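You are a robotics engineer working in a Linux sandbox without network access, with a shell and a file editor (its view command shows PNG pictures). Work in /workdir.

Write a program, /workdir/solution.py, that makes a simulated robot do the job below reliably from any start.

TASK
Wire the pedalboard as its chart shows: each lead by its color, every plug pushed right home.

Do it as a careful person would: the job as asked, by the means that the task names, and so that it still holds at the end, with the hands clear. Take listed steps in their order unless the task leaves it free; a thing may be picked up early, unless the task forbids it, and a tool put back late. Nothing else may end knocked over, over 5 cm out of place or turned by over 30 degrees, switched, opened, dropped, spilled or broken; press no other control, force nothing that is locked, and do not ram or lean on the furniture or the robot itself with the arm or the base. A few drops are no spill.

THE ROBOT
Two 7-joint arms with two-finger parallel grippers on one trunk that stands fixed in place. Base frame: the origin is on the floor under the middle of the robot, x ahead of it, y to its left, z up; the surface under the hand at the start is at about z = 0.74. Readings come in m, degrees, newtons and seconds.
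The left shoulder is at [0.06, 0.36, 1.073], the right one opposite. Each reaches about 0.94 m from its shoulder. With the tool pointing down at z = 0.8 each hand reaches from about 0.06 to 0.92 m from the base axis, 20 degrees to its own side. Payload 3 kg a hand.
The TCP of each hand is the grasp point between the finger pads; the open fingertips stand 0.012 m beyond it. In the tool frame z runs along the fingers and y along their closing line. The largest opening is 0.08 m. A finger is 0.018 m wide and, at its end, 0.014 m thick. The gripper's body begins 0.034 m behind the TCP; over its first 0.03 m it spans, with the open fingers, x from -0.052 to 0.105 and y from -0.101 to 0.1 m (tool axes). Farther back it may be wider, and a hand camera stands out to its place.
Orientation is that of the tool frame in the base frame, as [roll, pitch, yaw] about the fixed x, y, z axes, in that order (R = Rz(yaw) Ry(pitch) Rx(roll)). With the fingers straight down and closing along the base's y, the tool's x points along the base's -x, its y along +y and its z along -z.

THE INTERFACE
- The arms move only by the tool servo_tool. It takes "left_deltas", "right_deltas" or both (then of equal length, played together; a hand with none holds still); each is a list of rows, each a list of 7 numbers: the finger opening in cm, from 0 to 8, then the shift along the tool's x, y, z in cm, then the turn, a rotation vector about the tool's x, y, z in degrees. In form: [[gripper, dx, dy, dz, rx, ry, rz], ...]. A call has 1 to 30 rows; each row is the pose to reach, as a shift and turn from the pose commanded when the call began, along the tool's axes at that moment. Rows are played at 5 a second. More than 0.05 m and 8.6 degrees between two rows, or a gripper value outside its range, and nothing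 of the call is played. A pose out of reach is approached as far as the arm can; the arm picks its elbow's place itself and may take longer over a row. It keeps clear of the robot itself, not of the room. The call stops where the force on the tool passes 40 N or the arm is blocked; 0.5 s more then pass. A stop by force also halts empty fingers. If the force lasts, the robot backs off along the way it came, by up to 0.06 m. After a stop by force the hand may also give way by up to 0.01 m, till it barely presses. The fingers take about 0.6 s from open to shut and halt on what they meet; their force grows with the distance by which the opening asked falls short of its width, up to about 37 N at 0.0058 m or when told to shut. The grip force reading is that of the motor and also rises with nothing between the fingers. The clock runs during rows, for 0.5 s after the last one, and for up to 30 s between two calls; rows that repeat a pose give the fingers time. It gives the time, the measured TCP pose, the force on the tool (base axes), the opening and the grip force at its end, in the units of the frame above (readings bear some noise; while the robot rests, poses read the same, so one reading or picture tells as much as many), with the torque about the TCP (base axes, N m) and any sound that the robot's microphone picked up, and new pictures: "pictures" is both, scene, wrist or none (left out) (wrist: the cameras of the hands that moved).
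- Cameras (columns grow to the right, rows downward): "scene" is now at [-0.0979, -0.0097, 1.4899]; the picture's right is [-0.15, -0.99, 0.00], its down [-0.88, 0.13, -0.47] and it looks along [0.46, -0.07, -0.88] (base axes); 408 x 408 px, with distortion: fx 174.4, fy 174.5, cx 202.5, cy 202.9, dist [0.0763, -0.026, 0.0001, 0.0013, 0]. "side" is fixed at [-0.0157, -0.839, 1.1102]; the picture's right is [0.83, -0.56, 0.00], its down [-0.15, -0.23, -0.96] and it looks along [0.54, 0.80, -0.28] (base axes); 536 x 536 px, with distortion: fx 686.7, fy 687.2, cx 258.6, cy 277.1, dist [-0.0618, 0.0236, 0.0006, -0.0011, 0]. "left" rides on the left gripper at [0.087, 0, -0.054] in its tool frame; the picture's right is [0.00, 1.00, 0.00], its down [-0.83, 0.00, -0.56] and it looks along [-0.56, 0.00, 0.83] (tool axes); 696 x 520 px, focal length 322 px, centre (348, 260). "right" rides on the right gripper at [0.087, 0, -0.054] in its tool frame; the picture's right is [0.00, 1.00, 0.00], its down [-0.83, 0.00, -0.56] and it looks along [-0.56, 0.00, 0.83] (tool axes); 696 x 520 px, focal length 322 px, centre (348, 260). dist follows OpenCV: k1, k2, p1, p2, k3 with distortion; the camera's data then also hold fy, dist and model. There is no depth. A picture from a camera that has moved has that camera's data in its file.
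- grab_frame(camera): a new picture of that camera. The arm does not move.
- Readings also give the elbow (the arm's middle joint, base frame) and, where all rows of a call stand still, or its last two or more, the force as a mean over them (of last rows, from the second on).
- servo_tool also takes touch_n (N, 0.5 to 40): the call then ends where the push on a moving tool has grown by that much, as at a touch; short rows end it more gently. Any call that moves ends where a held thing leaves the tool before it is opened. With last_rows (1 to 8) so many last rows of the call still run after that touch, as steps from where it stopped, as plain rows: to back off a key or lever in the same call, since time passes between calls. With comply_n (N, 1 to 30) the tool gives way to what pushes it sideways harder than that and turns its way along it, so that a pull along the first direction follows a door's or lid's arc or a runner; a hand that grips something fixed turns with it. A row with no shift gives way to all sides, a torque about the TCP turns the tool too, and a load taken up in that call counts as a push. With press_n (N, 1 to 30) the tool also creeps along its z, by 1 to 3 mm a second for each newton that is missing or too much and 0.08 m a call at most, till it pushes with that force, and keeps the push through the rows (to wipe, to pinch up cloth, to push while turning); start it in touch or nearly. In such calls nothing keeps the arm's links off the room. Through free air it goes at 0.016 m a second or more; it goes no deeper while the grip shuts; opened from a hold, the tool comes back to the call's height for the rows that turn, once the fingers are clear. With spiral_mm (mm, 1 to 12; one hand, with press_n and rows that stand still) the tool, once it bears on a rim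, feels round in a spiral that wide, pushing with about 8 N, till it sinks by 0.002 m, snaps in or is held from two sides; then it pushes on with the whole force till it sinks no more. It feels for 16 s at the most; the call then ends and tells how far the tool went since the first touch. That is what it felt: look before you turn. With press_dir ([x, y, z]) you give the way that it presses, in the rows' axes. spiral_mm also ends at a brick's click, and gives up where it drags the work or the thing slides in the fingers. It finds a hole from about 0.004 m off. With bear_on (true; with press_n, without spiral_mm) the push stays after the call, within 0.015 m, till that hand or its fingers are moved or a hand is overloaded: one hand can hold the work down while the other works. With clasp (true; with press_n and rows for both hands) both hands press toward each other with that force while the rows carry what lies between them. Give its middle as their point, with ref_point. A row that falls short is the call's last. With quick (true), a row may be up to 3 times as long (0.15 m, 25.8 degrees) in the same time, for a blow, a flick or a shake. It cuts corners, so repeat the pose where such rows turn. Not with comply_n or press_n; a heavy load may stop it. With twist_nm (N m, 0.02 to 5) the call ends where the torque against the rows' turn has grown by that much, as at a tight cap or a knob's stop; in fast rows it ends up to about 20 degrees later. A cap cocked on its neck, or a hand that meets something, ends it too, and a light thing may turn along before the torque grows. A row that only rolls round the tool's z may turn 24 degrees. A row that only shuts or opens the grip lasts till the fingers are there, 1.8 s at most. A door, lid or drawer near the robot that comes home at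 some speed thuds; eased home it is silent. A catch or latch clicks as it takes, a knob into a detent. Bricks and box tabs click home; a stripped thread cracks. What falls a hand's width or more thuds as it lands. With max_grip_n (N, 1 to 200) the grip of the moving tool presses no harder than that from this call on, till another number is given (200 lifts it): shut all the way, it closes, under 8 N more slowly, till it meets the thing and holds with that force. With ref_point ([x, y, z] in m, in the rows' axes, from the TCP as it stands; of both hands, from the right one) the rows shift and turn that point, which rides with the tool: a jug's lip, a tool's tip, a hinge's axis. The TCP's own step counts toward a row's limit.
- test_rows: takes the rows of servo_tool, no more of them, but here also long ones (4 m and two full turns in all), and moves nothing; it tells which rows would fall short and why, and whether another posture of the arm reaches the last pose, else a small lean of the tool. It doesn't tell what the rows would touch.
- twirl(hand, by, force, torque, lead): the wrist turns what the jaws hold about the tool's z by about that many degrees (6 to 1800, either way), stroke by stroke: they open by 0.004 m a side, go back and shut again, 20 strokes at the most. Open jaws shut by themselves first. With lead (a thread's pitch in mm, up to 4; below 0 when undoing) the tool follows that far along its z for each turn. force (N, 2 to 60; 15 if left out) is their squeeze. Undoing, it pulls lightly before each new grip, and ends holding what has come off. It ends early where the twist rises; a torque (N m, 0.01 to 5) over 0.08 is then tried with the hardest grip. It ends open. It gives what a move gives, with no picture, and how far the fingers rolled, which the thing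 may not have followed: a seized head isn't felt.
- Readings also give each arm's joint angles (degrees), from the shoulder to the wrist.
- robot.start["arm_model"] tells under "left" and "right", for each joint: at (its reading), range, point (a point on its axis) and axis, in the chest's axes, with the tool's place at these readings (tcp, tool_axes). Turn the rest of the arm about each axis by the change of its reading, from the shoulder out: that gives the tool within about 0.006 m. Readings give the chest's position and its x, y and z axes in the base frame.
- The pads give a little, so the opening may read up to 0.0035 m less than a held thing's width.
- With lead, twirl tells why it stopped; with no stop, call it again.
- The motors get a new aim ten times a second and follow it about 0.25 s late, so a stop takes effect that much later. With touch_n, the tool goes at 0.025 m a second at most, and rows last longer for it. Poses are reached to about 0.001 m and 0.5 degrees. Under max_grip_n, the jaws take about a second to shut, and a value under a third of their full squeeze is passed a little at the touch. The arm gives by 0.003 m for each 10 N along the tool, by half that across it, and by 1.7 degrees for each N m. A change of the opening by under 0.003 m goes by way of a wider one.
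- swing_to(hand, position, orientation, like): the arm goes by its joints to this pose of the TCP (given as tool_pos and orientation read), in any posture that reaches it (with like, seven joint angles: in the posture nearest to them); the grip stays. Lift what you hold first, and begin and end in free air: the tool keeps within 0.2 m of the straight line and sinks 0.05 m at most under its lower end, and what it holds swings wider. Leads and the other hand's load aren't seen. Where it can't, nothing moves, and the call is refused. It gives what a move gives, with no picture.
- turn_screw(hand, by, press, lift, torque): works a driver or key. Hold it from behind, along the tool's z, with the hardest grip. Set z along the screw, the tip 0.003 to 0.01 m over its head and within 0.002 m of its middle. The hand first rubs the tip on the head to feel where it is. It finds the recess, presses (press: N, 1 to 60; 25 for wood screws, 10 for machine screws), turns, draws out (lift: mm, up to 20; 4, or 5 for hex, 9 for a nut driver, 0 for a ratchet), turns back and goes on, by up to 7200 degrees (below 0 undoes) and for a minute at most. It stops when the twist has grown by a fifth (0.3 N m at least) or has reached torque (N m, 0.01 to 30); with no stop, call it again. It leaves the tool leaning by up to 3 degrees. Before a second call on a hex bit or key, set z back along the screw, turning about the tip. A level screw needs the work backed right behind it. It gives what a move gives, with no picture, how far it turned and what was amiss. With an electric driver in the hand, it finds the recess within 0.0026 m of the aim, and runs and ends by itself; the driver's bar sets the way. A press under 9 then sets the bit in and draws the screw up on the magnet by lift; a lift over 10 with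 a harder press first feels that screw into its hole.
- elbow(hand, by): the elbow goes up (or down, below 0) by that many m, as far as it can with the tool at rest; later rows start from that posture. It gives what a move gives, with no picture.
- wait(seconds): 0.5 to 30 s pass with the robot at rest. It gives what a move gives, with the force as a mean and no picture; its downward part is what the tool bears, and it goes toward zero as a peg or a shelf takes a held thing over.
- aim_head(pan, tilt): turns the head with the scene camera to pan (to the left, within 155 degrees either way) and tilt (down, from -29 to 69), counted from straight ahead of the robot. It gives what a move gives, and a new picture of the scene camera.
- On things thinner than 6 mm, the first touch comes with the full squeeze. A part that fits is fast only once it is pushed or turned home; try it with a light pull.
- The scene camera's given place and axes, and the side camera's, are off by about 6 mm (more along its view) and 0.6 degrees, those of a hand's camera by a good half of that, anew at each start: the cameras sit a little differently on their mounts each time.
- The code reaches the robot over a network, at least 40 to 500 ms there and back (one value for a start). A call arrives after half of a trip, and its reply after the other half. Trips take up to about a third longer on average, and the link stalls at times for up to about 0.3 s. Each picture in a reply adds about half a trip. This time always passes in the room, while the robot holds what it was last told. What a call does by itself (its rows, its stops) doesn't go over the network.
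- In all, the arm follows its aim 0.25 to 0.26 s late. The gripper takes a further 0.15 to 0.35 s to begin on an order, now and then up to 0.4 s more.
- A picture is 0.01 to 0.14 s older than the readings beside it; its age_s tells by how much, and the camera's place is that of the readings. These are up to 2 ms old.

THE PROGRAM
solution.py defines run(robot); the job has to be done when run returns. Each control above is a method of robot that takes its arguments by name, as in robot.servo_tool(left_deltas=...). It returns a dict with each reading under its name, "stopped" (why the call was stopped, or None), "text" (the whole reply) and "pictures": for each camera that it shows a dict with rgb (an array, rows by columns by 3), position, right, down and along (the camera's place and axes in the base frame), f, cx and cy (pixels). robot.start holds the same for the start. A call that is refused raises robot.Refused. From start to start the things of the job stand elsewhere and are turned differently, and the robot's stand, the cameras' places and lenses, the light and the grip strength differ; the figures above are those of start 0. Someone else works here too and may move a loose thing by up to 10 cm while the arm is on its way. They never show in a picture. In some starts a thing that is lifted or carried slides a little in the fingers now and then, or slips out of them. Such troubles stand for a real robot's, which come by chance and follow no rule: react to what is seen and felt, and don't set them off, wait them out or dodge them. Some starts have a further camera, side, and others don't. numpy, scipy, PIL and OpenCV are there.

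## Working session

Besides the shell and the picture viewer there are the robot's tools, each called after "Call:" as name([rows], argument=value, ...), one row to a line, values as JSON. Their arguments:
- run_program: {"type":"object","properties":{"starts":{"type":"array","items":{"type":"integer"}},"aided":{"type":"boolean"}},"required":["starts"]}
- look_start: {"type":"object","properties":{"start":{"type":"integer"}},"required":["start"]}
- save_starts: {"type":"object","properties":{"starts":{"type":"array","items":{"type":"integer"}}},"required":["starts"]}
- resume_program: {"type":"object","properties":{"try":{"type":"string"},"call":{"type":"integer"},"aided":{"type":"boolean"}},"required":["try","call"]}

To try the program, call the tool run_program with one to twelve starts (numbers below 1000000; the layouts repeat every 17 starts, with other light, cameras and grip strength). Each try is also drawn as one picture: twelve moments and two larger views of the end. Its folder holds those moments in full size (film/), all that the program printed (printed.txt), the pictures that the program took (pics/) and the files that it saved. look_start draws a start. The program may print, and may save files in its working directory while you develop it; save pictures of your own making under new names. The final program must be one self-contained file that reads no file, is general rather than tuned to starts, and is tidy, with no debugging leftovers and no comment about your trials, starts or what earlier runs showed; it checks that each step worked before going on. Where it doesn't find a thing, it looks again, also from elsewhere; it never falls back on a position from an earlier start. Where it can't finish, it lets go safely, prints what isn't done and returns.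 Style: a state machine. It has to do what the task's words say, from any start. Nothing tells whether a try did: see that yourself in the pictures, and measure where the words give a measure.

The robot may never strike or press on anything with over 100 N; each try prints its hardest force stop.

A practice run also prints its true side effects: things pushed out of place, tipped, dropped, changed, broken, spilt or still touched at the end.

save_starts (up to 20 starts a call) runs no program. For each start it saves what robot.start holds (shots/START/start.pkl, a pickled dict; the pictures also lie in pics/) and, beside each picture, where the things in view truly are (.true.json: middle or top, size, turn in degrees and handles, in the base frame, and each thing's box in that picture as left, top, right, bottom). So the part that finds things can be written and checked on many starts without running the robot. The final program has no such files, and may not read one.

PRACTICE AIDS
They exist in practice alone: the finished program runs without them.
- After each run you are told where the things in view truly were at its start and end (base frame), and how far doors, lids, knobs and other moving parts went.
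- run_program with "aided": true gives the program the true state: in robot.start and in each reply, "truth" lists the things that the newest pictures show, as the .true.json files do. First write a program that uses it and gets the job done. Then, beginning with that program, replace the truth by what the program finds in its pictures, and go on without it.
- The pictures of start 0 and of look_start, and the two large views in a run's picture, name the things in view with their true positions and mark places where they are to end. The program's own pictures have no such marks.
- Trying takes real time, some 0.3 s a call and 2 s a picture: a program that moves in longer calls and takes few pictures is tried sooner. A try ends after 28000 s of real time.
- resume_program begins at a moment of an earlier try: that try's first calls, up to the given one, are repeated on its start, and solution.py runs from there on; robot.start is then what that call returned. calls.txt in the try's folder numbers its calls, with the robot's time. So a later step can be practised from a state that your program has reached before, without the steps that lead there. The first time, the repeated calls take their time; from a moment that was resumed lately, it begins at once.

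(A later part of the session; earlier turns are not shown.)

```bash
cd /workdir; cat src/q_job.py
```

```text
# ---------------------------------------------------------------- the job

MOST_SURVEYS = 50
NOTHING_HELD = 0.0005
SURE_HOLD, FAIR_HOLD = 0.8, 0.5
AIM_HIGH = 0.0007
INSIDE = 0.0032
MOST_PRESSES = 3
MOST_TRIES = 4
MOST_FRESH_STARTS = 3
MOST_TROUBLES = 6

# Poses over the board: x, y (for the left hand), z, yaw and tilt.
CALIBRATION_VIEWS = ((-0.07, 0.12, 0.14, 0, 24), (-0.06, 0.10, 0.06, -40, 6), (-0.06, 0.06, 0.06, 40, 6),
                     (-0.04, 0.10, 0.06, 0, -14), (-0.06, 0.10, 0.045, 0, 4))
CHART_VIEWS = ((-0.02, 0.0, 0.33, 0, 28), (0.02, 0.03, 0.27, 0, 38), (-0.02, 0.06, 0.22, 0, 44))
LOOKOUTS = ((-0.085, 0.18, 0.2, 0, -22), (-0.06, 0.14, 0.26, 0, -12), (-0.13, 0.25, 0.16, 0, -26))


class Job:
    """The state machine. Each state is a method that returns the next one, or None at the end."""

    def __init__(self, robot):
        self.arms = Arms(robot)
        self.board = None
        self.jack_z = {}
        self.wiring = {}
        self.plugged = {}
        self.unheard = set()
        self.seen_home = set()
        self.presses = collections.Counter()
        self.tries = collections.Counter()
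        self.fresh_starts = collections.Counter()
        self.begun = None
        self.planner = None
        self.errand = None
        self.history = History()
        self.idle = 0
        self.visits = collections.Counter()

    def run(self):
        state = self.find_board
        while state:
            self.visits[state.__name__] += 1
            dev("== %s t=%.0f" % (state.__name__, self.arms.reading["time"]))  #DEV
            try:
                state = state()
            except (self.arms.robot.Refused, ValueError, IndexError) as trouble:
                dev("   !! TROUBLE", __import__("traceback").format_exc())  #DEV
                print("The step '%s' could not be carried out: %s" % (state.__name__, trouble))
                state = self.report if state == self.finish else self.recover

    # ------------------------------------------------------------ getting about

    def over_board(self, hand, x, y, z, yaw, tilt):
        return Pose(self.board.to_base([x, y * SIDE[hand], z]), self.board.yaw + yaw * SIDE[hand], tilt)

    def travel(self, hand, goal):
        """Rises straight up, if need be, and goes through free air to the goal."""
        aim = self.arms.aim[hand]
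        if np.abs(aim.values - goal.values).max() < 0.004:
            return True
        if aim.position[2] < TRAVEL_Z - 0.005:
            self.arms.move(hand, aim.at_height(TRAVEL_Z), touch_n=10.0)
        return self.arms.swing(hand, goal)

    def park(self, hand):
        return self.travel(hand, Pose(np.array([0.40, 0.70 * SIDE[hand], 1.04]), 0.0))

    def look_with_both(self, goals):
        """Takes the hands to their goals, the one first that is farther on the other's side, and gives their views."""
        arms = self.arms
        for hand in sorted(HANDS, key=lambda hand: arms.aim[hand].position[1] * SIDE[hand]):
            self.travel(hand, goals[hand])
        arms.opening = {hand: WIDEST for hand in HANDS}
        arms.move_both({hand: [arms.aim[hand]] for hand in HANDS}, look=True)
        return [arms.view(hand) for hand in HANDS]

    def shades(self, view):
        return Shades(view, self.board, dict(self.plugged))

    # ------------------------------------------------------------ the board and its chart

    def find_board(self):
        attempt = self.visits["find_board"] - 1
        if attempt >= 6:
            return self.finish
        x, z = ((0.45, 1.04), (0.38, 1.1), (0.52, 1.0))[attempt % 3]
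        views = self.look_with_both({hand: Pose(np.array([x, 0.02 + 0.19 * SIDE[hand], z]), 0.0, 8.0) for hand in HANDS})
        for view in views if not self.wiring else ():
            set_white(view)
        rough = locate_pedals(views)
        if rough is None:
            return self.find_board
        self.board, score = max((match_row(view, rough) for view in views), key=lambda match: match[1])
        dev("   row %.1f" % score)  #DEV
        return self.survey if self.wiring else self.calibrate

    def calibrate(self):
        """Finds how each hand's camera sits on its mount, and the board's exact pose, from the empty jacks."""
        arms = self.arms
        for hand in HANDS:
            self.park(OTHER[hand])
            views = []
            for place in CALIBRATION_VIEWS:
                arms.move(hand, self.over_board(hand, *place), look=True)
                views.append(arms.view(hand))
            for reach in (0.012, 0.003):
                sightings = [(view, spot_jacks(view, self.board, reach)) for view in views]
                if sum(len(found) for _, found in sightings) < 12:
                    return self.find_board
                self.board, miss = adjust(sightings, self.board, arms.cameras[hand])
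            dev(hand, "%.2f" % miss, sum(len(found) for _, found in sightings), self.board.origin * 1000, self.board.yaw, arms.cameras[hand].error[:3] * 1000)  #DEV
            if miss > 0.8:
                return self.find_board
            self.jack_z[hand] = self.board.origin[2]
        return self.study_chart

    def study_chart(self):
        for hand, place in itertools.product(HANDS[::-1], CHART_VIEWS):
            self.park(OTHER[hand])
            self.travel(hand, self.over_board(hand, *place))
            self.arms.move(hand, look=True)
            self.wiring = read_chart(self.arms.view(hand)) or {}
            if self.wiring:
                return self.survey
        return self.finish

    def follow_board(self, views, reach):
        """Corrects the board's pose by the empty jacks in these views. False if none shows."""
        sightings = [(view, spot_jacks(view, self.board, reach, self.plugged)) for view in views]
        if not any(found for _, found in sightings):
            return False
        board, miss = adjust(sightings, self.board)
        dev("   jacks", [[i for i, _ in found] for _, found in sightings], "%.2f" % miss, (board.origin - self.board.origin) * 1000, "%.2f" % (board.yaw - self.board.yaw))  #DEV
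        if miss < 1.5:
            self.board = Board(*board.origin[:2], self.board.origin[2], board.yaw)
        return miss < 1.5

    # ------------------------------------------------------------ choosing the next errand

    def survey(self):
        """Looks the table over from both sides and checks what is plugged in."""
        if self.idle > 2 * len(LOOKOUTS):
            return self.finish
        views = self.look_with_both({hand: self.over_board(hand, *LOOKOUTS[self.idle % len(LOOKOUTS)]) for hand in HANDS})
        if not self.follow_board(views, 0.008) and not self.idle:
            self.idle += len(LOOKOUTS)
            return self.find_board
        self.planner, self.errand = None, self.check_seats(views)
        if self.visits["survey"] > MOST_SURVEYS:
            return self.finish
        self.planner = Planner(Table([self.shades(view) for view in views]), self.wiring, self.arms.chains, self.history)
        self.errand = self.errand or self.fresh_start() or self.planner.next_errand(self.begun)
        if self.errand:
            self.idle, self.begun = 0, self.errand.plug.colour
            self.tries[self.begun] += 1
            self.history.detours += [] if self.errand.direct else [self.errand]
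            return self.approach
        self.idle += 1
        return self.finish if len(self.seen_home) == 2 * len(self.wiring) else self.survey

    def check_seats(self, views):
        """Notes which plugs are home. Gives an errand for one that stands out, seems gone or was not heard to snap in."""
        outs = {jack: stands_out(views, self.board, jack) for jack in self.plugged}
        dev("   seats", {jack: None if out is None else round(1000 * out, 1) for jack, out in outs.items()})  #DEV
        self.seen_home |= {jack for jack, out in outs.items() if is_home(jack, out)}
        bare = {jack for view in views for jack, _ in spot_jacks(view, self.board, 0.0025)}
        complete = len(self.plugged) == 2 * len(self.wiring)
        for jack, out in outs.items():
            proud = out is not None and not is_home(jack, out)
            missing = out is None and (jack in bare or complete and jack not in self.seen_home)
            if (proud or missing or jack in self.unheard) and self.presses[jack] < MOST_PRESSES * (2 if complete else 1):
                self.presses[jack] += 1
                self.seen_home.discard(jack)
                return self.seated_errand(jack, out, unplug=proud and self.presses[jack] % MOST_PRESSES == 2)
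        return None

    def fresh_start(self):
        """An errand to draw a lead out again and lift it free, if its second plug is hard to get at."""
        for jack, colour in self.plugged.items():
            if self.planner.open_jacks(colour) and self.fresh_starts[colour] < MOST_FRESH_STARTS:
                if self.tries[colour] >= MOST_TRIES or not self.planner.best_errand(colour, FAIR_COST):
                    self.fresh_starts[colour] += 1
                    return self.seated_errand(jack, 0.0, unplug=True)
        return None

    def seated_errand(self, jack, out, unplug):
        grasp = seated_grasp(self.board, self.plugged[jack], jack, out)
        return Errand(min(HANDS, key=lambda hand: self.arms.chains[hand].strain([grasp.pose])), grasp, jack, True, unplug=unplug)

    def failed(self):
        self.history.failures.append(self.errand)
        return self.withdraw

    # ------------------------------------------------------------ picking a plug up

    def approach(self):
        hand, grasp = self.errand.hand, self.errand.grasp
        dev("  >>", hand, grasp.plug.colour, self.errand.jack, self.errand.direct, plug_text(self.board, grasp.plug), grasp_text(grasp))  #DEV
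        self.board = Board(*self.board.origin[:2], self.jack_z[hand], self.board.yaw)
        above = grasp.pose.at_height(TRAVEL_Z) if grasp.kind == "seated" else top_view(grasp)
        if not (self.park(OTHER[hand]) and self.travel(hand, above)):
            return self.failed
        return {"body": self.measure_plug, "seated": self.measure_seat}.get(grasp.kind, self.measure_cable)

    def hover(self, pose, **options):
        aim = self.arms.aim[self.errand.hand]
        return self.arms.move(self.errand.hand, pose.at_height(max(aim.position[2], HOVER_Z)), pose.at_height(HOVER_Z), **options)

    def measure_plug(self):
        """Finds the plug's pose from two close views, and the grasp that suits it."""
        arms, errand, planner = self.arms, self.errand, self.planner
        hand, plug = errand.hand, errand.plug
        arms.move(hand, look=True)
        top = self.shades(arms.view(hand))
        seen = {colour: top.plugs(colour) if known else [] for colour, known in planner.table.plugs.items()}
        near = [found for found in seen[plug.colour] if found.same_as(plug)]
        if not near:
            return self.failed
        found = max(near, key=lambda found: found.score)
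        if not self.hover(errand.grasp.pose.shifted(found.centre - plug.centre), look=True):
            return self.failed
        close = self.shades(arms.view(hand))
        plug = triangulate(replace(found, yaw=plug.yaw + wrap(found.yaw - plug.yaw)), [top, close])
        table = Table([top, close])
        table.plugs = {colour: merge_plugs([found for found in seen[colour] if found.score > 0.7] + known)
                       for colour, known in planner.table.plugs.items()}
        options = [grasp for grasp in planner.ranked(Grasps(plug, table).of_body())
                   if grasp.cost < errand.grasp.cost + 2.5 + 2.0 * planner.setbacks(plug.colour)
                   and abs(grasp.pose.yaw - errand.grasp.pose.yaw) < 45]
        grasp = next((grasp for grasp in options if arms.chains[hand].strain([grasp.pose]) < 1.1), None)
        dev("   fit", plug_text(self.board, plug), grasp and grasp_text(grasp))  #DEV
        if plug.score < 0.5 or not grasp:
            return self.failed
        errand.grasp = grasp
        return self.take

    def measure_cable(self):
        """Checks from above that the cable still lies where it is to be taken."""
        errand, grasp = self.errand, self.errand.grasp
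        self.arms.move(errand.hand, look=True)
        table = Table([self.shades(self.arms.view(errand.hand))])
        shifts = grid(*[np.arange(-0.006, 0.0061, 0.0005)] * 2, [0.0]).reshape(-1, 3)
        shares = table.at(cv2.GaussianBlur(table.lying[grasp.plug.colour], (0, 0), 1.5), grasp.point + shifts)
        best = (shares - 40 * np.linalg.norm(shifts, axis=1)).argmax()
        dev("   cable %.2f" % shares[best], shifts[best] * 1000)  #DEV
        if shares[best] < 0.3:
            return self.failed
        if grasp.kind == "cable":
            errand.grasp = replace(grasp, pose=grasp.pose.shifted(shifts[best]))
        return self.take

    def measure_seat(self):
        """Looks closely at a jack. Its plug may be gone, or, if it had been hidden, turn out to be home."""
        arms, errand = self.arms, self.errand
        arms.move(errand.hand, look=True)
        view = arms.view(errand.hand)
        out = stands_out([view], self.board, errand.jack)
        dev("   seat", out)  #DEV
        if out is None and errand.jack in dict(spot_jacks(view, self.board, 0.0025)):
            dev("   !! jack", errand.jack, "is empty")  #DEV
            del self.plugged[errand.jack]
            return self.survey
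        if is_home(errand.jack, out) and not errand.plug.score and errand.jack not in self.unheard:
            self.seen_home.add(errand.jack)
            return self.survey
        if out is not None:
            errand.grasp = seated_grasp(self.board, errand.plug.colour, errand.jack, out)
        return self.take

    def take(self):
        """Lowers the fingers round the lead and shuts them."""
        arms, errand = self.arms, self.errand
        hand, grasp, plug = errand.hand, errand.grasp, errand.plug
        self.seen_home.clear()
        arms.opening[hand] = grasp.opening
        if not (self.hover(grasp.pose) and arms.settle(hand, grasp.pose.shifted(0.022 * UP), 0.0007, step=0.01, touch_n=6.0)):
            return self.failed
        descent = [arms.aim[hand].shifted(-depth * UP) for depth in np.linspace(0.016, 0.022, 6)]
        arms.move(hand, *descent, step=0.003, rest=1, touch_n=4.0)
        dev("   down", bool(arms.reading["stopped"]), (arms.frame(hand)[0] - grasp.pose.position) * 1000, arms.force(hand))  #DEV
        too_high = arms.pose(hand).position[2] - grasp.pose.position[2]
        if too_high > 0.0065:
            return self.failed
        if grasp.kind == "rake":
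            return self.rake
        if too_high < -0.0003:
            arms.move(hand, arms.aim[hand].shifted(-too_high * UP))
        arms.shut(hand)
        errand.origin = arms.pose(hand)
        depth = (grasp.point - errand.origin.position) @ errand.origin.axes[:, 2]
        errand.hold = np.array([grasp.behind + 0.005 * (grasp.skew / 60) ** 2, 0.0, depth, plug.pitch - errand.origin.tilt])
        dev("   shut %.1f" % (1000 * arms.width(hand)), errand.hold * [1000, 1000, 1000, 1], arms.force(hand))  #DEV
        if grasp.kind == "seated":
            if arms.width(hand) < NOTHING_HELD:
                dev("   !! jack", errand.jack, "feels empty")  #DEV
                del self.plugged[errand.jack]
            if not self.holds_body():
                return self.release
            return self.unplug if errand.unplug else self.push_home
        if grasp.kind == "body" and NOTHING_HELD < arms.width(hand) < 0.0075:
            errand.hold[0] = plug.shape.body / 2 + plug.shape.cone
        elif not (self.holds_body() if grasp.kind == "body" else NOTHING_HELD < arms.width(hand) < 0.005):
            return self.put_back
        return self.lift if self.holds_body() else self.check_cable

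    def check_cable(self):
        """Raises a pinched cable a little, to see that it is the right one."""
        arms, hand = self.arms, self.errand.hand
        raised = arms.move(hand, arms.aim[hand].shifted(0.02 * UP), step=0.005, touch_n=4.0, look=True)
        return self.lift if raised and pinched_colour(arms.view(hand)) == self.errand.plug.colour else self.put_back

    def holds_body(self):
        return abs(self.arms.width(self.errand.hand) - (2 * self.errand.plug.shape.radius - 0.0011)) < 0.0015

    def rake(self):
        """Draws a lead that lies too near the board away from it."""
        arms, hand = self.arms, self.errand.hand
        arms.move(hand, arms.aim[hand].shifted(-0.07 * self.board.axes[:, 0]), step=0.01, touch_n=8.0)
        arms.move(hand, arms.aim[hand].shifted(0.012 * self.board.axes[:, 0] + 0.004 * UP), step=0.01, touch_n=8.0)
        return self.failed if arms.reading["stopped"] else self.withdraw

    def held_plug(self, pose):
        """Where the plug in the fingers is when the tool has this pose."""
        centre, axis = (pose.axes @ vector for vector in hold_frame(self.errand.hold))
        return replace(self.errand.plug, centre=pose.position + centre, yaw=bearing(axis), pitch=np.degrees(np.arcsin(axis[2])))

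    def lift(self):
        """Draws the pin out from under the board, if it is there, lifts the plug and looks at how it is held."""
        arms, errand = self.arms, self.errand
        hand = errand.hand
        x, y, _ = self.board.to_board(self.held_plug(arms.aim[hand]).tip)
        overhang = 0.052 if any(abs(y - JACK_Y[jack]) < 0.016 for jack in self.plugged) else 0.016
        if self.holds_body() and x > -overhang:
            arms.move(hand, arms.aim[hand].shifted(0.001 * UP - (x + overhang) * self.board.axes[:, 0]), step=0.005, touch_n=6.0)
            errand.origin = arms.pose(hand)
        first = self.planner.other_jack(errand.plug.colour, errand.jack)
        slack = 0.015 * (first in self.plugged and not self.holds_body()) * unit(self.board.jack(first) - arms.aim[hand].position)
        lifted = arms.move(hand, arms.aim[hand].shifted(slack).at_height(CARRY_Z), step=0.01, touch_n=6.0, look=True)
        view = arms.view(hand)
        dev("   lifted", lifted, "%.1f over %.2f" % (1000 * arms.width(hand), over_pads(view, errand.plug.colour)), arms.force(hand))  #DEV
        if arms.width(hand) < NOTHING_HELD:
            return self.failed
        if not lifted or over_pads(view, errand.plug.colour) > 0.25:
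            return self.put_back
        if not self.holds_body():
            return self.lay_down
        agreed, tangled = self.note_hold(view, SURE_HOLD)
        if tangled:
            return self.put_back
        fit = self.fit_to_insert() if agreed >= SURE_HOLD else agreed >= 0.9 * FAIR_HOLD
        return self.carry if errand.direct and fit else self.lay_down

    def note_hold(self, view, least_agreement):
        """Measures how the plug sits in the fingers, and notes it if the picture agrees so well.

        Gives how well it does, and whether another cable has come along.
        """
        colour = self.errand.plug.colour
        hold, agreed = measure_hold(view, colour, self.errand.hold)
        dev("   hold", hold * [1000, 1000, 1000, 1], "%.2f" % agreed)  #DEV
        if draped(view, colour, hold): dev("   !! draped")  #DEV
        if agreed >= least_agreement:
            self.errand.hold = hold
        return agreed, draped(view, colour, hold)

    def fit_to_insert(self):
        """True if the plug can be pushed home as it is held."""
        errand, shape = self.errand, self.errand.plug.shape
        room = clearance(self.board, set(self.plugged) - {errand.jack}, self.before_jack(-shape.pin), self.arms.width(errand.hand))
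        return (length_on_pads(shape, errand.hold) > 0.007 and -30.0 < errand.hold[3] < 8.0 and room > 0.0008
                and self.arms.chains[errand.hand].strain([self.before_jack(0.0), self.before_jack(-shape.pin)]) < 1.1)

    # ------------------------------------------------------------ putting it down again

    def convey(self, goal, to_jack=False):
        """Carries the plug to above the goal. False if it snags or slips out."""
        arms, hand = self.arms, self.errand.hand
        start = arms.aim[hand].at_height(CARRY_Z)
        way = self.planner.way(self.errand, start, goal.at_height(CARRY_Z), to_jack)
        arrived = arms.move(hand, start, *way, step=0.02, swing=7.0, touch_n=8.0)
        dev("   conveyed", arrived, "%.1f" % (1000 * arms.width(hand)), arms.force(hand))  #DEV
        return arrived and arms.width(hand) > NOTHING_HELD

    def lay_down(self):
        """Lays the plug on a spot from which it is easier to take."""
        place = self.planner.resting_place(self.errand, self.arms.aim[self.errand.hand])
        if place is None or not self.convey(place):
            return self.put_back
        self.set_down(place)
        return self.withdraw

    def put_back(self):
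        arms, errand = self.arms, self.errand
        self.tries[errand.plug.colour] += 1
        if arms.width(errand.hand) > NOTHING_HELD and arms.aim[errand.hand].position[2] > errand.origin.position[2] + 0.003:
            arms.move(errand.hand, errand.origin.at_height(arms.aim[errand.hand].position[2]), step=0.02, swing=7.0, touch_n=8.0)
            self.set_down(arms.aim[errand.hand].at_height(errand.origin.position[2]))
        else:
            arms.move(errand.hand, opening=errand.grasp.opening, rest=3)
        return self.failed

    def set_down(self, place):
        arms, hand = self.arms, self.errand.hand
        arms.move(hand, place.shifted(0.001 * UP), step=0.005, touch_n=3.0)
        arms.move(hand, opening=arms.width(hand) + 0.012, rest=3)

    def withdraw(self):
        """Raises the empty hand, and sheds any cable that hangs on a finger."""
        arms, hand = self.arms, self.errand.hand
        for twist, aside in ((0.0, 0.0), (50.0, 0.0), (-50.0, 0.04), (-50.0, -0.08), (50.0, 0.04), (0.0, 0.0)):
            if arms.aim[hand].position[2] > TRAVEL_Z - 0.005 and arms.width(hand) > 0.07:
                break
            risen = arms.move(hand, arms.aim[hand].at_height(TRAVEL_Z), step=0.01, touch_n=4.0, look=True)
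            over = over_pads(arms.view(hand))
            dev("   risen", risen, "over %.2f" % over)  #DEV
            if risen and over < (0.25 if arms.width(hand) < 0.04 else 0.55):
                break
            slack = arms.aim[hand].shifted(-0.035 * UP if risen else -0.012 * UP)
            high = clearance(self.board, self.plugged, slack, WIDEST) > 0.003
            arms.move(hand, slack, opening=WIDEST if high else arms.opening[hand] + 0.003, step=0.01, touch_n=4.0, rest=3)
            shed = replace(slack, yaw=slack.yaw + twist).shifted(aside * slack.axes[:, 1])
            if arms.chains[hand].strain([shed]) < 1.0 and clearance(self.board, self.plugged, shed, arms.opening[hand]) > 0.003:
                arms.move(hand, shed, step=0.01, touch_n=4.0)
        return self.survey

    # ------------------------------------------------------------ plugging it in

    def before_jack(self, gap):
        """The tool's pose that has the pin in line with its jack, its tip this far before the pedal."""
        target = self.board.to_base([-gap, JACK_Y[self.errand.jack], AIM_HIGH])
        pose = Pose(target, self.board.yaw, -self.errand.hold[3])
        return pose.shifted(target - self.held_plug(pose).tip)

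    def depth(self):
        return self.board.to_board(self.held_plug(self.arms.pose(self.errand.hand)).tip)[0]

    def carry(self):
        goal = self.before_jack(LINE_UP_GAP)
        return self.line_up if self.convey(goal, True) or self.errand.unplug and self.convey(goal) else self.put_back

    def line_up(self):
        """Brings the pin before its jack and measures both once more."""
        arms, hand = self.arms, self.errand.hand
        arrived = arms.move(hand, self.before_jack(LINE_UP_GAP), step=0.01, touch_n=8.0, look=True)
        view = arms.view(hand)
        if arms.width(hand) < NOTHING_HELD:
            return self.failed
        self.follow_board([view], 0.004)
        if not (arrived and self.holds_body() and self.errand.misses < 3):
            return self.give_up_jack
        agreed, tangled = self.note_hold(view, FAIR_HOLD)
        return self.enter if agreed >= FAIR_HOLD and not tangled and self.fit_to_insert() else self.give_up_jack

    def give_up_jack(self):
        """Backs away from the jack; with a loose lead so far that its tail has slack, in case it has caught."""
        arms, errand = self.arms, self.errand
        self.history.failures.append(errand)
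        errand.adrift = errand.plug.colour not in self.plugged.values()
        above = arms.aim[errand.hand].at_height(CARRY_Z)
        goals = [above.shifted(-back * self.board.axes[:, 0]) for back in (0.07, 0.035) if errand.adrift]
        goal = next((goal for goal in goals if arms.chains[errand.hand].strain([goal]) < 1.0), above)
        arms.move(errand.hand, goal, step=0.01, touch_n=8.0)
        return self.lay_down

    def push(self, depth, force, step):
        arms, hand = self.arms, self.errand.hand
        arms.move(hand, arms.aim[hand].shifted((depth - self.depth()) * self.board.axes[:, 0]), step=step, rest=2, touch_n=force)
        dev("   push", force, (self.board.to_board(self.held_plug(arms.pose(hand)).tip) - [0, JACK_Y[self.errand.jack], 0]) * 1000, arms.force(hand) @ self.board.axes, arms.heard, bool(arms.reading["stopped"]))  #DEV

    def enter(self):
        """Puts the pin into the jack, feeling round for it if it meets the rim."""
        arms, errand = self.arms, self.errand
        hand, normal = errand.hand, self.board.axes[:, 0]
        if arms.settle(hand, self.before_jack(0.005), 0.0003, step=0.01, touch_n=6.0):
            self.push(max(0.006, errand.plug.shape.pin - 0.011), 8.0, 0.002)
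            if arms.reading["stopped"] and self.depth() < 0.008 or self.depth() < INSIDE:
                arms.move(hand, rest=3, press_n=8.0, spiral_mm=5, press_dir=(arms.aim[hand].axes.T @ normal).tolist())
                arms.aim[hand] = arms.pose(hand)
                dev("   spiral %.1f" % (1000 * self.depth()), arms.force(hand) @ self.board.axes, arms.heard)  #DEV
            if self.depth() > INSIDE:
                return self.push_home
        errand.misses += 1
        arms.move(hand, arms.aim[hand].shifted(-(self.depth() + 0.012) * normal), step=0.005)
        return self.line_up

    def push_home(self):
        """Pushes till the plug snaps in or goes no farther, gently first."""
        arms, errand = self.arms, self.errand
        home, snapped = errand.plug.shape.pin + SINKS_IN, "snap" in arms.heard
        for beyond in (0.0045, 0.001, 0.001, 0.001):
            self.push(max(home, self.depth() + 0.002) + beyond, 30.0, 0.0015)
            snapped = snapped or "snap" in arms.heard
            if snapped or np.linalg.norm(arms.force(errand.hand)) > 24.0 or self.depth() > home + 0.0015:
                break
        if errand.jack not in self.plugged:
            self.plugged[errand.jack], self.tries[errand.plug.colour] = errand.plug.colour, 0
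            self.history.forgive(errand.plug.colour)
        self.unheard.discard(errand.jack)
        if errand.grasp.kind != "seated" and not snapped:
            self.unheard.add(errand.jack)
        arms.relax(errand.hand)
        return self.release

    def unplug(self):
        """Draws a plug out of its jack, so that its lead, or whatever is caught behind it, can come free."""
        arms, errand = self.arms, self.errand
        hand, normal = errand.hand, self.board.axes[:, 0]
        arms.move(hand, arms.aim[hand].shifted(-(self.depth() + LINE_UP_GAP) * normal), step=0.004, touch_n=22.0)
        if self.depth() > 0.0 or not self.holds_body():
            arms.relax(hand)
            return self.release
        del self.plugged[errand.jack]
        errand.origin = arms.aim[hand].shifted(-0.03 * normal - (JACK_HEIGHT - errand.plug.shape.radius) * UP)
        if errand.plug.colour not in self.plugged.values():
            return self.carry
        return self.line_up if self.presses[errand.jack] <= MOST_PRESSES else self.give_up_jack

    def release(self):
        self.arms.move(self.errand.hand, opening=2 * self.errand.plug.shape.radius + 0.004, rest=3)
        return self.withdraw

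    # ------------------------------------------------------------ the end

    def recover(self):
        """Follows a step that could not be carried out: puts down what is held and looks anew."""
        self.idle += 1
        if self.visits["recover"] > MOST_TROUBLES or not self.wiring:
            return self.finish
        if not self.errand:
            return self.survey
        if self.arms.opening[self.errand.hand] > 0.0 or self.errand.origin is None:
            return self.failed
        return self.release if -0.01 < self.depth() < 0.04 else self.put_back

    def finish(self):
        """Lets go and takes the hands away."""
        for hand in HANDS:
            if self.arms.opening[hand] == 0.0:
                self.arms.move(hand, opening=self.arms.width(hand) + 0.005, rest=3)
            self.park(hand)
        return self.report

    def report(self):
        if not self.wiring:
            print("Not done: nothing is wired, since the board or its chart could not be made out.")
        elif len(self.seen_home) == 2 * len(self.wiring):
            print("The pedalboard is wired as its chart shows.")
        for colour, jacks in self.wiring.items():
            for jack in sorted(set(jacks) - self.seen_home):
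                fault = "was not seen to be right home in" if jack in self.plugged else "is not in"
                print("Not done: the %s lead's plug %s the jack %s." % (colour, fault, JACKS[jack][0]))
        return None


def run(robot):
    Job(robot).run()
```

```bash
cd /workdir; cat src/m_arms.py; grep -n "" runs/028_start104/calls.txt | awk -F: '{print}' | tail -50 | cut -c1-260
```

```text
# ---------------------------------------------------------------- moving the arms

WIDEST = 0.08


@dataclass(frozen=True)
class Pose:
    """A pose of the tool. The yaw is not wrapped, so it tells which way the wrist has turned."""
    position: np.ndarray
    yaw: float
    tilt: float = 0.0
    roll: float = 0.0

    @property
    def axes(self):
        return tool_axes(self.yaw, self.tilt, self.roll)

    @property
    def values(self):
        return np.r_[self.position, self.yaw, self.tilt, self.roll]

    @staticmethod
    def of(values):
        return Pose(np.array(values[:3]), *values[3:])

    def at(self, position):
        return Pose(np.array(position, float), self.yaw, self.tilt, self.roll)

    def shifted(self, shift):
        return self.at(self.position + shift)

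    def at_height(self, z):
        return self.at([self.position[0], self.position[1], z])


class Chain:
    """An arm's joints: which posture, with the elbow on top, puts the tool at a pose."""

    def __init__(self, model, chest, chest_axes):
        self.zero = np.radians(model["at"])
        self.limits = np.radians(np.array(model["range"]) + [6.0, -6.0])
        self.points = chest + np.array(model["point"]) @ chest_axes
        self.axes = unit(np.array(model["axis"]) @ chest_axes)
        self.tcp = chest + np.array(model["tcp"]) @ chest_axes
        self.tool = Rotation.from_matrix((np.array(model["tool_axes"]) @ chest_axes).T).as_matrix()

    def frame(self, joints):
        position, axes = self.tcp, self.tool
        turns = Rotation.from_rotvec(self.axes * (joints - self.zero)[:, None]).as_matrix()
        for point, rotation in zip(self.points[::-1], turns[::-1]):
            position, axes = point + rotation @ (position - point), rotation @ axes
        return position, axes

    def posture(self, pose):
        """The joint angles for this pose, or None if it is out of reach."""
        out = pose.position - self.points[0]
        sense = np.sign(self.axes[0, 2])
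        guess = np.radians([sense * bearing(out), 25.0, 0.0, 115.0, 0.0, 30.0, sense * (bearing(out) - pose.yaw)])
        low, high = self.limits.T
        if np.linalg.norm(out) > 0.93 or np.abs(np.clip(guess, low, high) - guess).max() > 0.9:
            return None
        axes = pose.axes

        def misses(joints):
            position, reached = self.frame(joints)
            return np.r_[100 * (position - pose.position), 20 * (reached - axes).ravel(), 0.3 * joints[2], 0.15 * joints[4]]

        for roll in (0.0, 0.8, -0.8):
            start = np.clip(guess + [0, 0, 0, 0, roll, 0, -roll], low + 0.01, high - 0.01)
            fit = least_squares(misses, start, bounds=(low, high), max_nfev=40, xtol=1e-4, ftol=1e-4)
            if np.linalg.norm(fit.fun[:12]) < 0.2:
                return np.degrees(fit.x)
        return None

    def strain(self, poses):
        """How awkward the worst of these poses is for the arm: 1 is as much as it should take."""
        worst = 0.0
        for pose in poses:
            joints = self.posture(pose)
            if joints is None:
                return np.inf
            inward, _, swivel, elbow, _, wrist, _ = joints
            worst = max(worst, abs(swivel) / 45.0, (78.0 - elbow) / 42.0, (elbow - 135.0) / 28.0, (12.0 - wrist) / 50.0,
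                        (inward - 0.13 * elbow - 47.0) / 15.5)
        return worst


class Arms:
    """Moves the hands to poses in the base frame and keeps the latest readings."""

    def __init__(self, robot):
        self.robot = robot
        self.reading = robot.start
        self.heard = ""
        self.aim = {hand: self.pose(hand, 0.0) for hand in HANDS}
        self.opening = {hand: min(self.width(hand), WIDEST) for hand in HANDS}
        self.cameras = {hand: Camera(robot.start["pictures"][hand], *self.frame(hand)) for hand in HANDS}
        chest = np.array(robot.start["chest position"]), np.array(robot.start["chest axes"])
        self.chains = {hand: Chain(robot.start["arm_model"][hand], *chest) for hand in HANDS}

    def frame(self, hand):
        axes = Rotation.from_euler("xyz", self.reading[hand + "_orientation"], degrees=True).as_matrix()
        return np.array(self.reading[hand + "_tool_pos"], float), axes

    def pose(self, hand, near_yaw=None):
        position, axes = self.frame(hand)
        near_yaw = self.aim[hand].yaw if near_yaw is None else near_yaw
        yaw, roll, pitch = Rotation.from_matrix(axes @ tool_axes(0.0).T).as_euler("ZXY", degrees=True)
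        return Pose(position, near_yaw + wrap(yaw - near_yaw), -pitch, roll)

    def width(self, hand):
        return self.reading[hand + "_grip_width"]

    def force(self, hand):
        return np.array(self.reading.get(hand + "_mean force", self.reading[hand + "_wrist_force"]), float)

    def view(self, hand):
        """The picture of this hand's camera from the last move, or else a new one."""
        picture = self.reading["pictures"].get(hand) or self.robot.grab_frame(camera=hand)["pictures"][hand]
        return View(self.cameras[hand], np.asarray(picture["rgb"]), *self.frame(hand), self.width(hand))

    def rows(self, hand, poses):
        aim = self.aim[hand]
        axes = aim.axes
        return [[100 * self.opening[hand], *map(float, 100 * axes.T @ (pose.position - aim.position)),
                 *map(float, Rotation.from_matrix(axes.T @ pose.axes).as_rotvec(degrees=True))] for pose in poses]

    def path(self, start, goals, step, swing):
        """Poses in short steps through the goals."""
        poses = []
        for goal in goals:
            change = goal.values - start.values
            count = int(max(1, np.ceil(np.linalg.norm(change[:3]) / step), np.ceil(np.linalg.norm(change[3:]) / swing)))
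            poses += [Pose.of(start.values + change * k / count) for k in range(1, count + 1)]
            start = goal
        return poses

    def swing(self, hand, goal):
        """Goes through free air to the goal, ending with the elbow on top."""
        like = self.chains[hand].posture(goal)
        if like is None:
            return False
        orientation = Rotation.from_matrix(goal.axes).as_euler("xyz", degrees=True)
        try:
            self.reading = self.robot.swing_to(hand=hand, position=goal.position.tolist(),
                                               orientation=orientation.tolist(), like=like.tolist())
        except self.robot.Refused as refusal:  #DEV
            dev("   !! swing refused", hand, refusal)  #DEV
            return self.move(hand, goal)  #DEV
        except self.robot.Refused:
            return self.move(hand, goal)
        return self.note_aim(hand, [goal])

    def move(self, hand, *goals, opening=None, **options):
        if opening is not None:
            self.opening[hand] = min(opening, WIDEST)
        return self.move_both({hand: goals or [self.aim[hand]]}, **options)

    def move_both(self, goals, step=0.04, swing=8.0, rest=0, look=False, **options):
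        """Plays the hands' paths together. True if nothing stopped them and they arrived."""
        paths = {hand: self.path(self.aim[hand], way, step, swing) for hand, way in goals.items()}
        count = max(map(len, paths.values())) + max(rest, 2 * look)
        paths = {hand: path + path[-1:] * (count - len(path)) for hand, path in paths.items()}
        self.heard = ""
        for first in range(0, count, 30):
            parts = {hand: path[first:first + 30] for hand, path in paths.items()}
            rows = {hand + "_deltas": self.rows(hand, part) for hand, part in parts.items()}
            pictures = "wrist" if look and first + 30 >= count else "none"
            self.reading = self.robot.servo_tool(pictures=pictures, **rows, **options)
            self.heard += str(self.reading.get("heard", ""))
            arrived = [self.note_aim(hand, part) for hand, part in parts.items()]
            if not all(arrived):
                return False
        return True

    def settle(self, hand, goal, tolerance, **options):
        """Moves to the goal and corrects by the readings till the tool is there."""
        arrived = self.move(hand, goal, rest=1, **options)
        for _ in range(3):
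            miss = goal.values - self.pose(hand).values
            if not arrived or (np.linalg.norm(miss[:3]) < tolerance and np.abs(miss[3:]).max() < 0.5):
                break
            arrived = self.move(hand, Pose.of(self.aim[hand].values + miss), rest=1, **options)
        return arrived

    def shut(self, hand):
        """Shuts the fingers bit by bit, so that they fling nothing about."""
        openings = [*np.arange(self.opening[hand] - 0.004, 0.004, -0.004), *[0.0] * 4]
        self.reading = self.robot.servo_tool(pictures="none", **{hand + "_deltas": [[100 * float(opening)] + [0.0] * 6 for opening in openings]})
        self.opening[hand] = 0.0
        if self.reading["stopped"]:
            self.aim[hand] = self.pose(hand)
            self.move(hand, rest=4)

    def relax(self, hand):
        """Gives way until the tool presses on nothing."""
        for _ in range(4):
            if np.linalg.norm(self.force(hand)) < 3.0:
                break
            self.move(hand, self.aim[hand].shifted(0.00035 * self.force(hand)), rest=1)
        self.aim[hand] = self.pose(hand)

    def note_aim(self, hand, poses):
        """Follows the pose that the robot was last told to reach. False if it did not get there."""
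        goal = poses[-1]
        if self.reading["stopped"]:
            position = self.frame(hand)[0]
            self.aim[hand] = self.pose(hand, min(poses, key=lambda p: np.linalg.norm(p.position - position)).yaw)
            return False
        pose = self.pose(hand, goal.yaw)
        miss = pose.values - goal.values
        load = np.linalg.norm(self.force(hand))
        if np.linalg.norm(miss[:3]) > 0.006 + 0.0005 * load or np.abs(miss[3:]).max() > 3.0:
            self.aim[hand] = pose
            return False
        self.aim[hand] = Pose.of(goal.values + (0.3 * miss if load < 2.0 else 0.0))
        return True

373:373 1289.1 s swing_to
374:374 1292.5 s swing_to
375:375 1294.5 s servo_tool
376:376 1299.8 s swing_to
377:377 1302.5 s swing_to
378:378 1303.8 s servo_tool
379:379 1306.5 s servo_tool
380:380 1309.7 s servo_tool
381:381 1312.5 s servo_tool
382:382 1313.6 s servo_tool
383:383 1316.8 s servo_tool
384:384 1319.3 s servo_tool
385:385 1323.7 s servo_tool
386:386 1331.2 s servo_tool
387:387 1333.9 s servo_tool
388:388 1337.1 s servo_tool
389:389 1338.3 s servo_tool
390:390 1339.4 s servo_tool
391:391 1340.5 s servo_tool
392:392 1344.1 s servo_tool
393:393 1346.8 s servo_tool
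394:394 1349.6 s servo_tool
395:395 1351.1 s servo_tool
396:396 1352.4 s servo_tool
397:397 1353.6 s servo_tool
398:398 1355.4 s servo_tool
399:399 1361.5 s servo_tool
400:400 1364.2 s swing_to
401:401 1367.0 s swing_to
402:402 1369.2 s servo_tool
403:403 1373.6 s swing_to
404:404 1375.6 s swing_to
405:405 1377.1 s servo_tool
406:406 1378.6 s servo_tool
407:407 1379.9 s servo_tool
408:408 1381.1 s servo_tool
409:409 1382.2 s servo_tool
410:410 1385.4 s servo_tool
411:411 1388.0 s servo_tool
412:412 1391.8 s servo_tool
413:413 1393.6 s servo_tool
414:414 1394.7 s servo_tool
415:415 1395.8 s servo_tool
416:416 1397.8 s servo_tool
417:417 1403.0 s servo_tool
418:418 1405.1 s swing_to
419:419 1407.8 s swing_to
420:420 1410.1 s servo_tool
421:421 1415.1 s swing_to
422:422 1417.7 s swing_to
```

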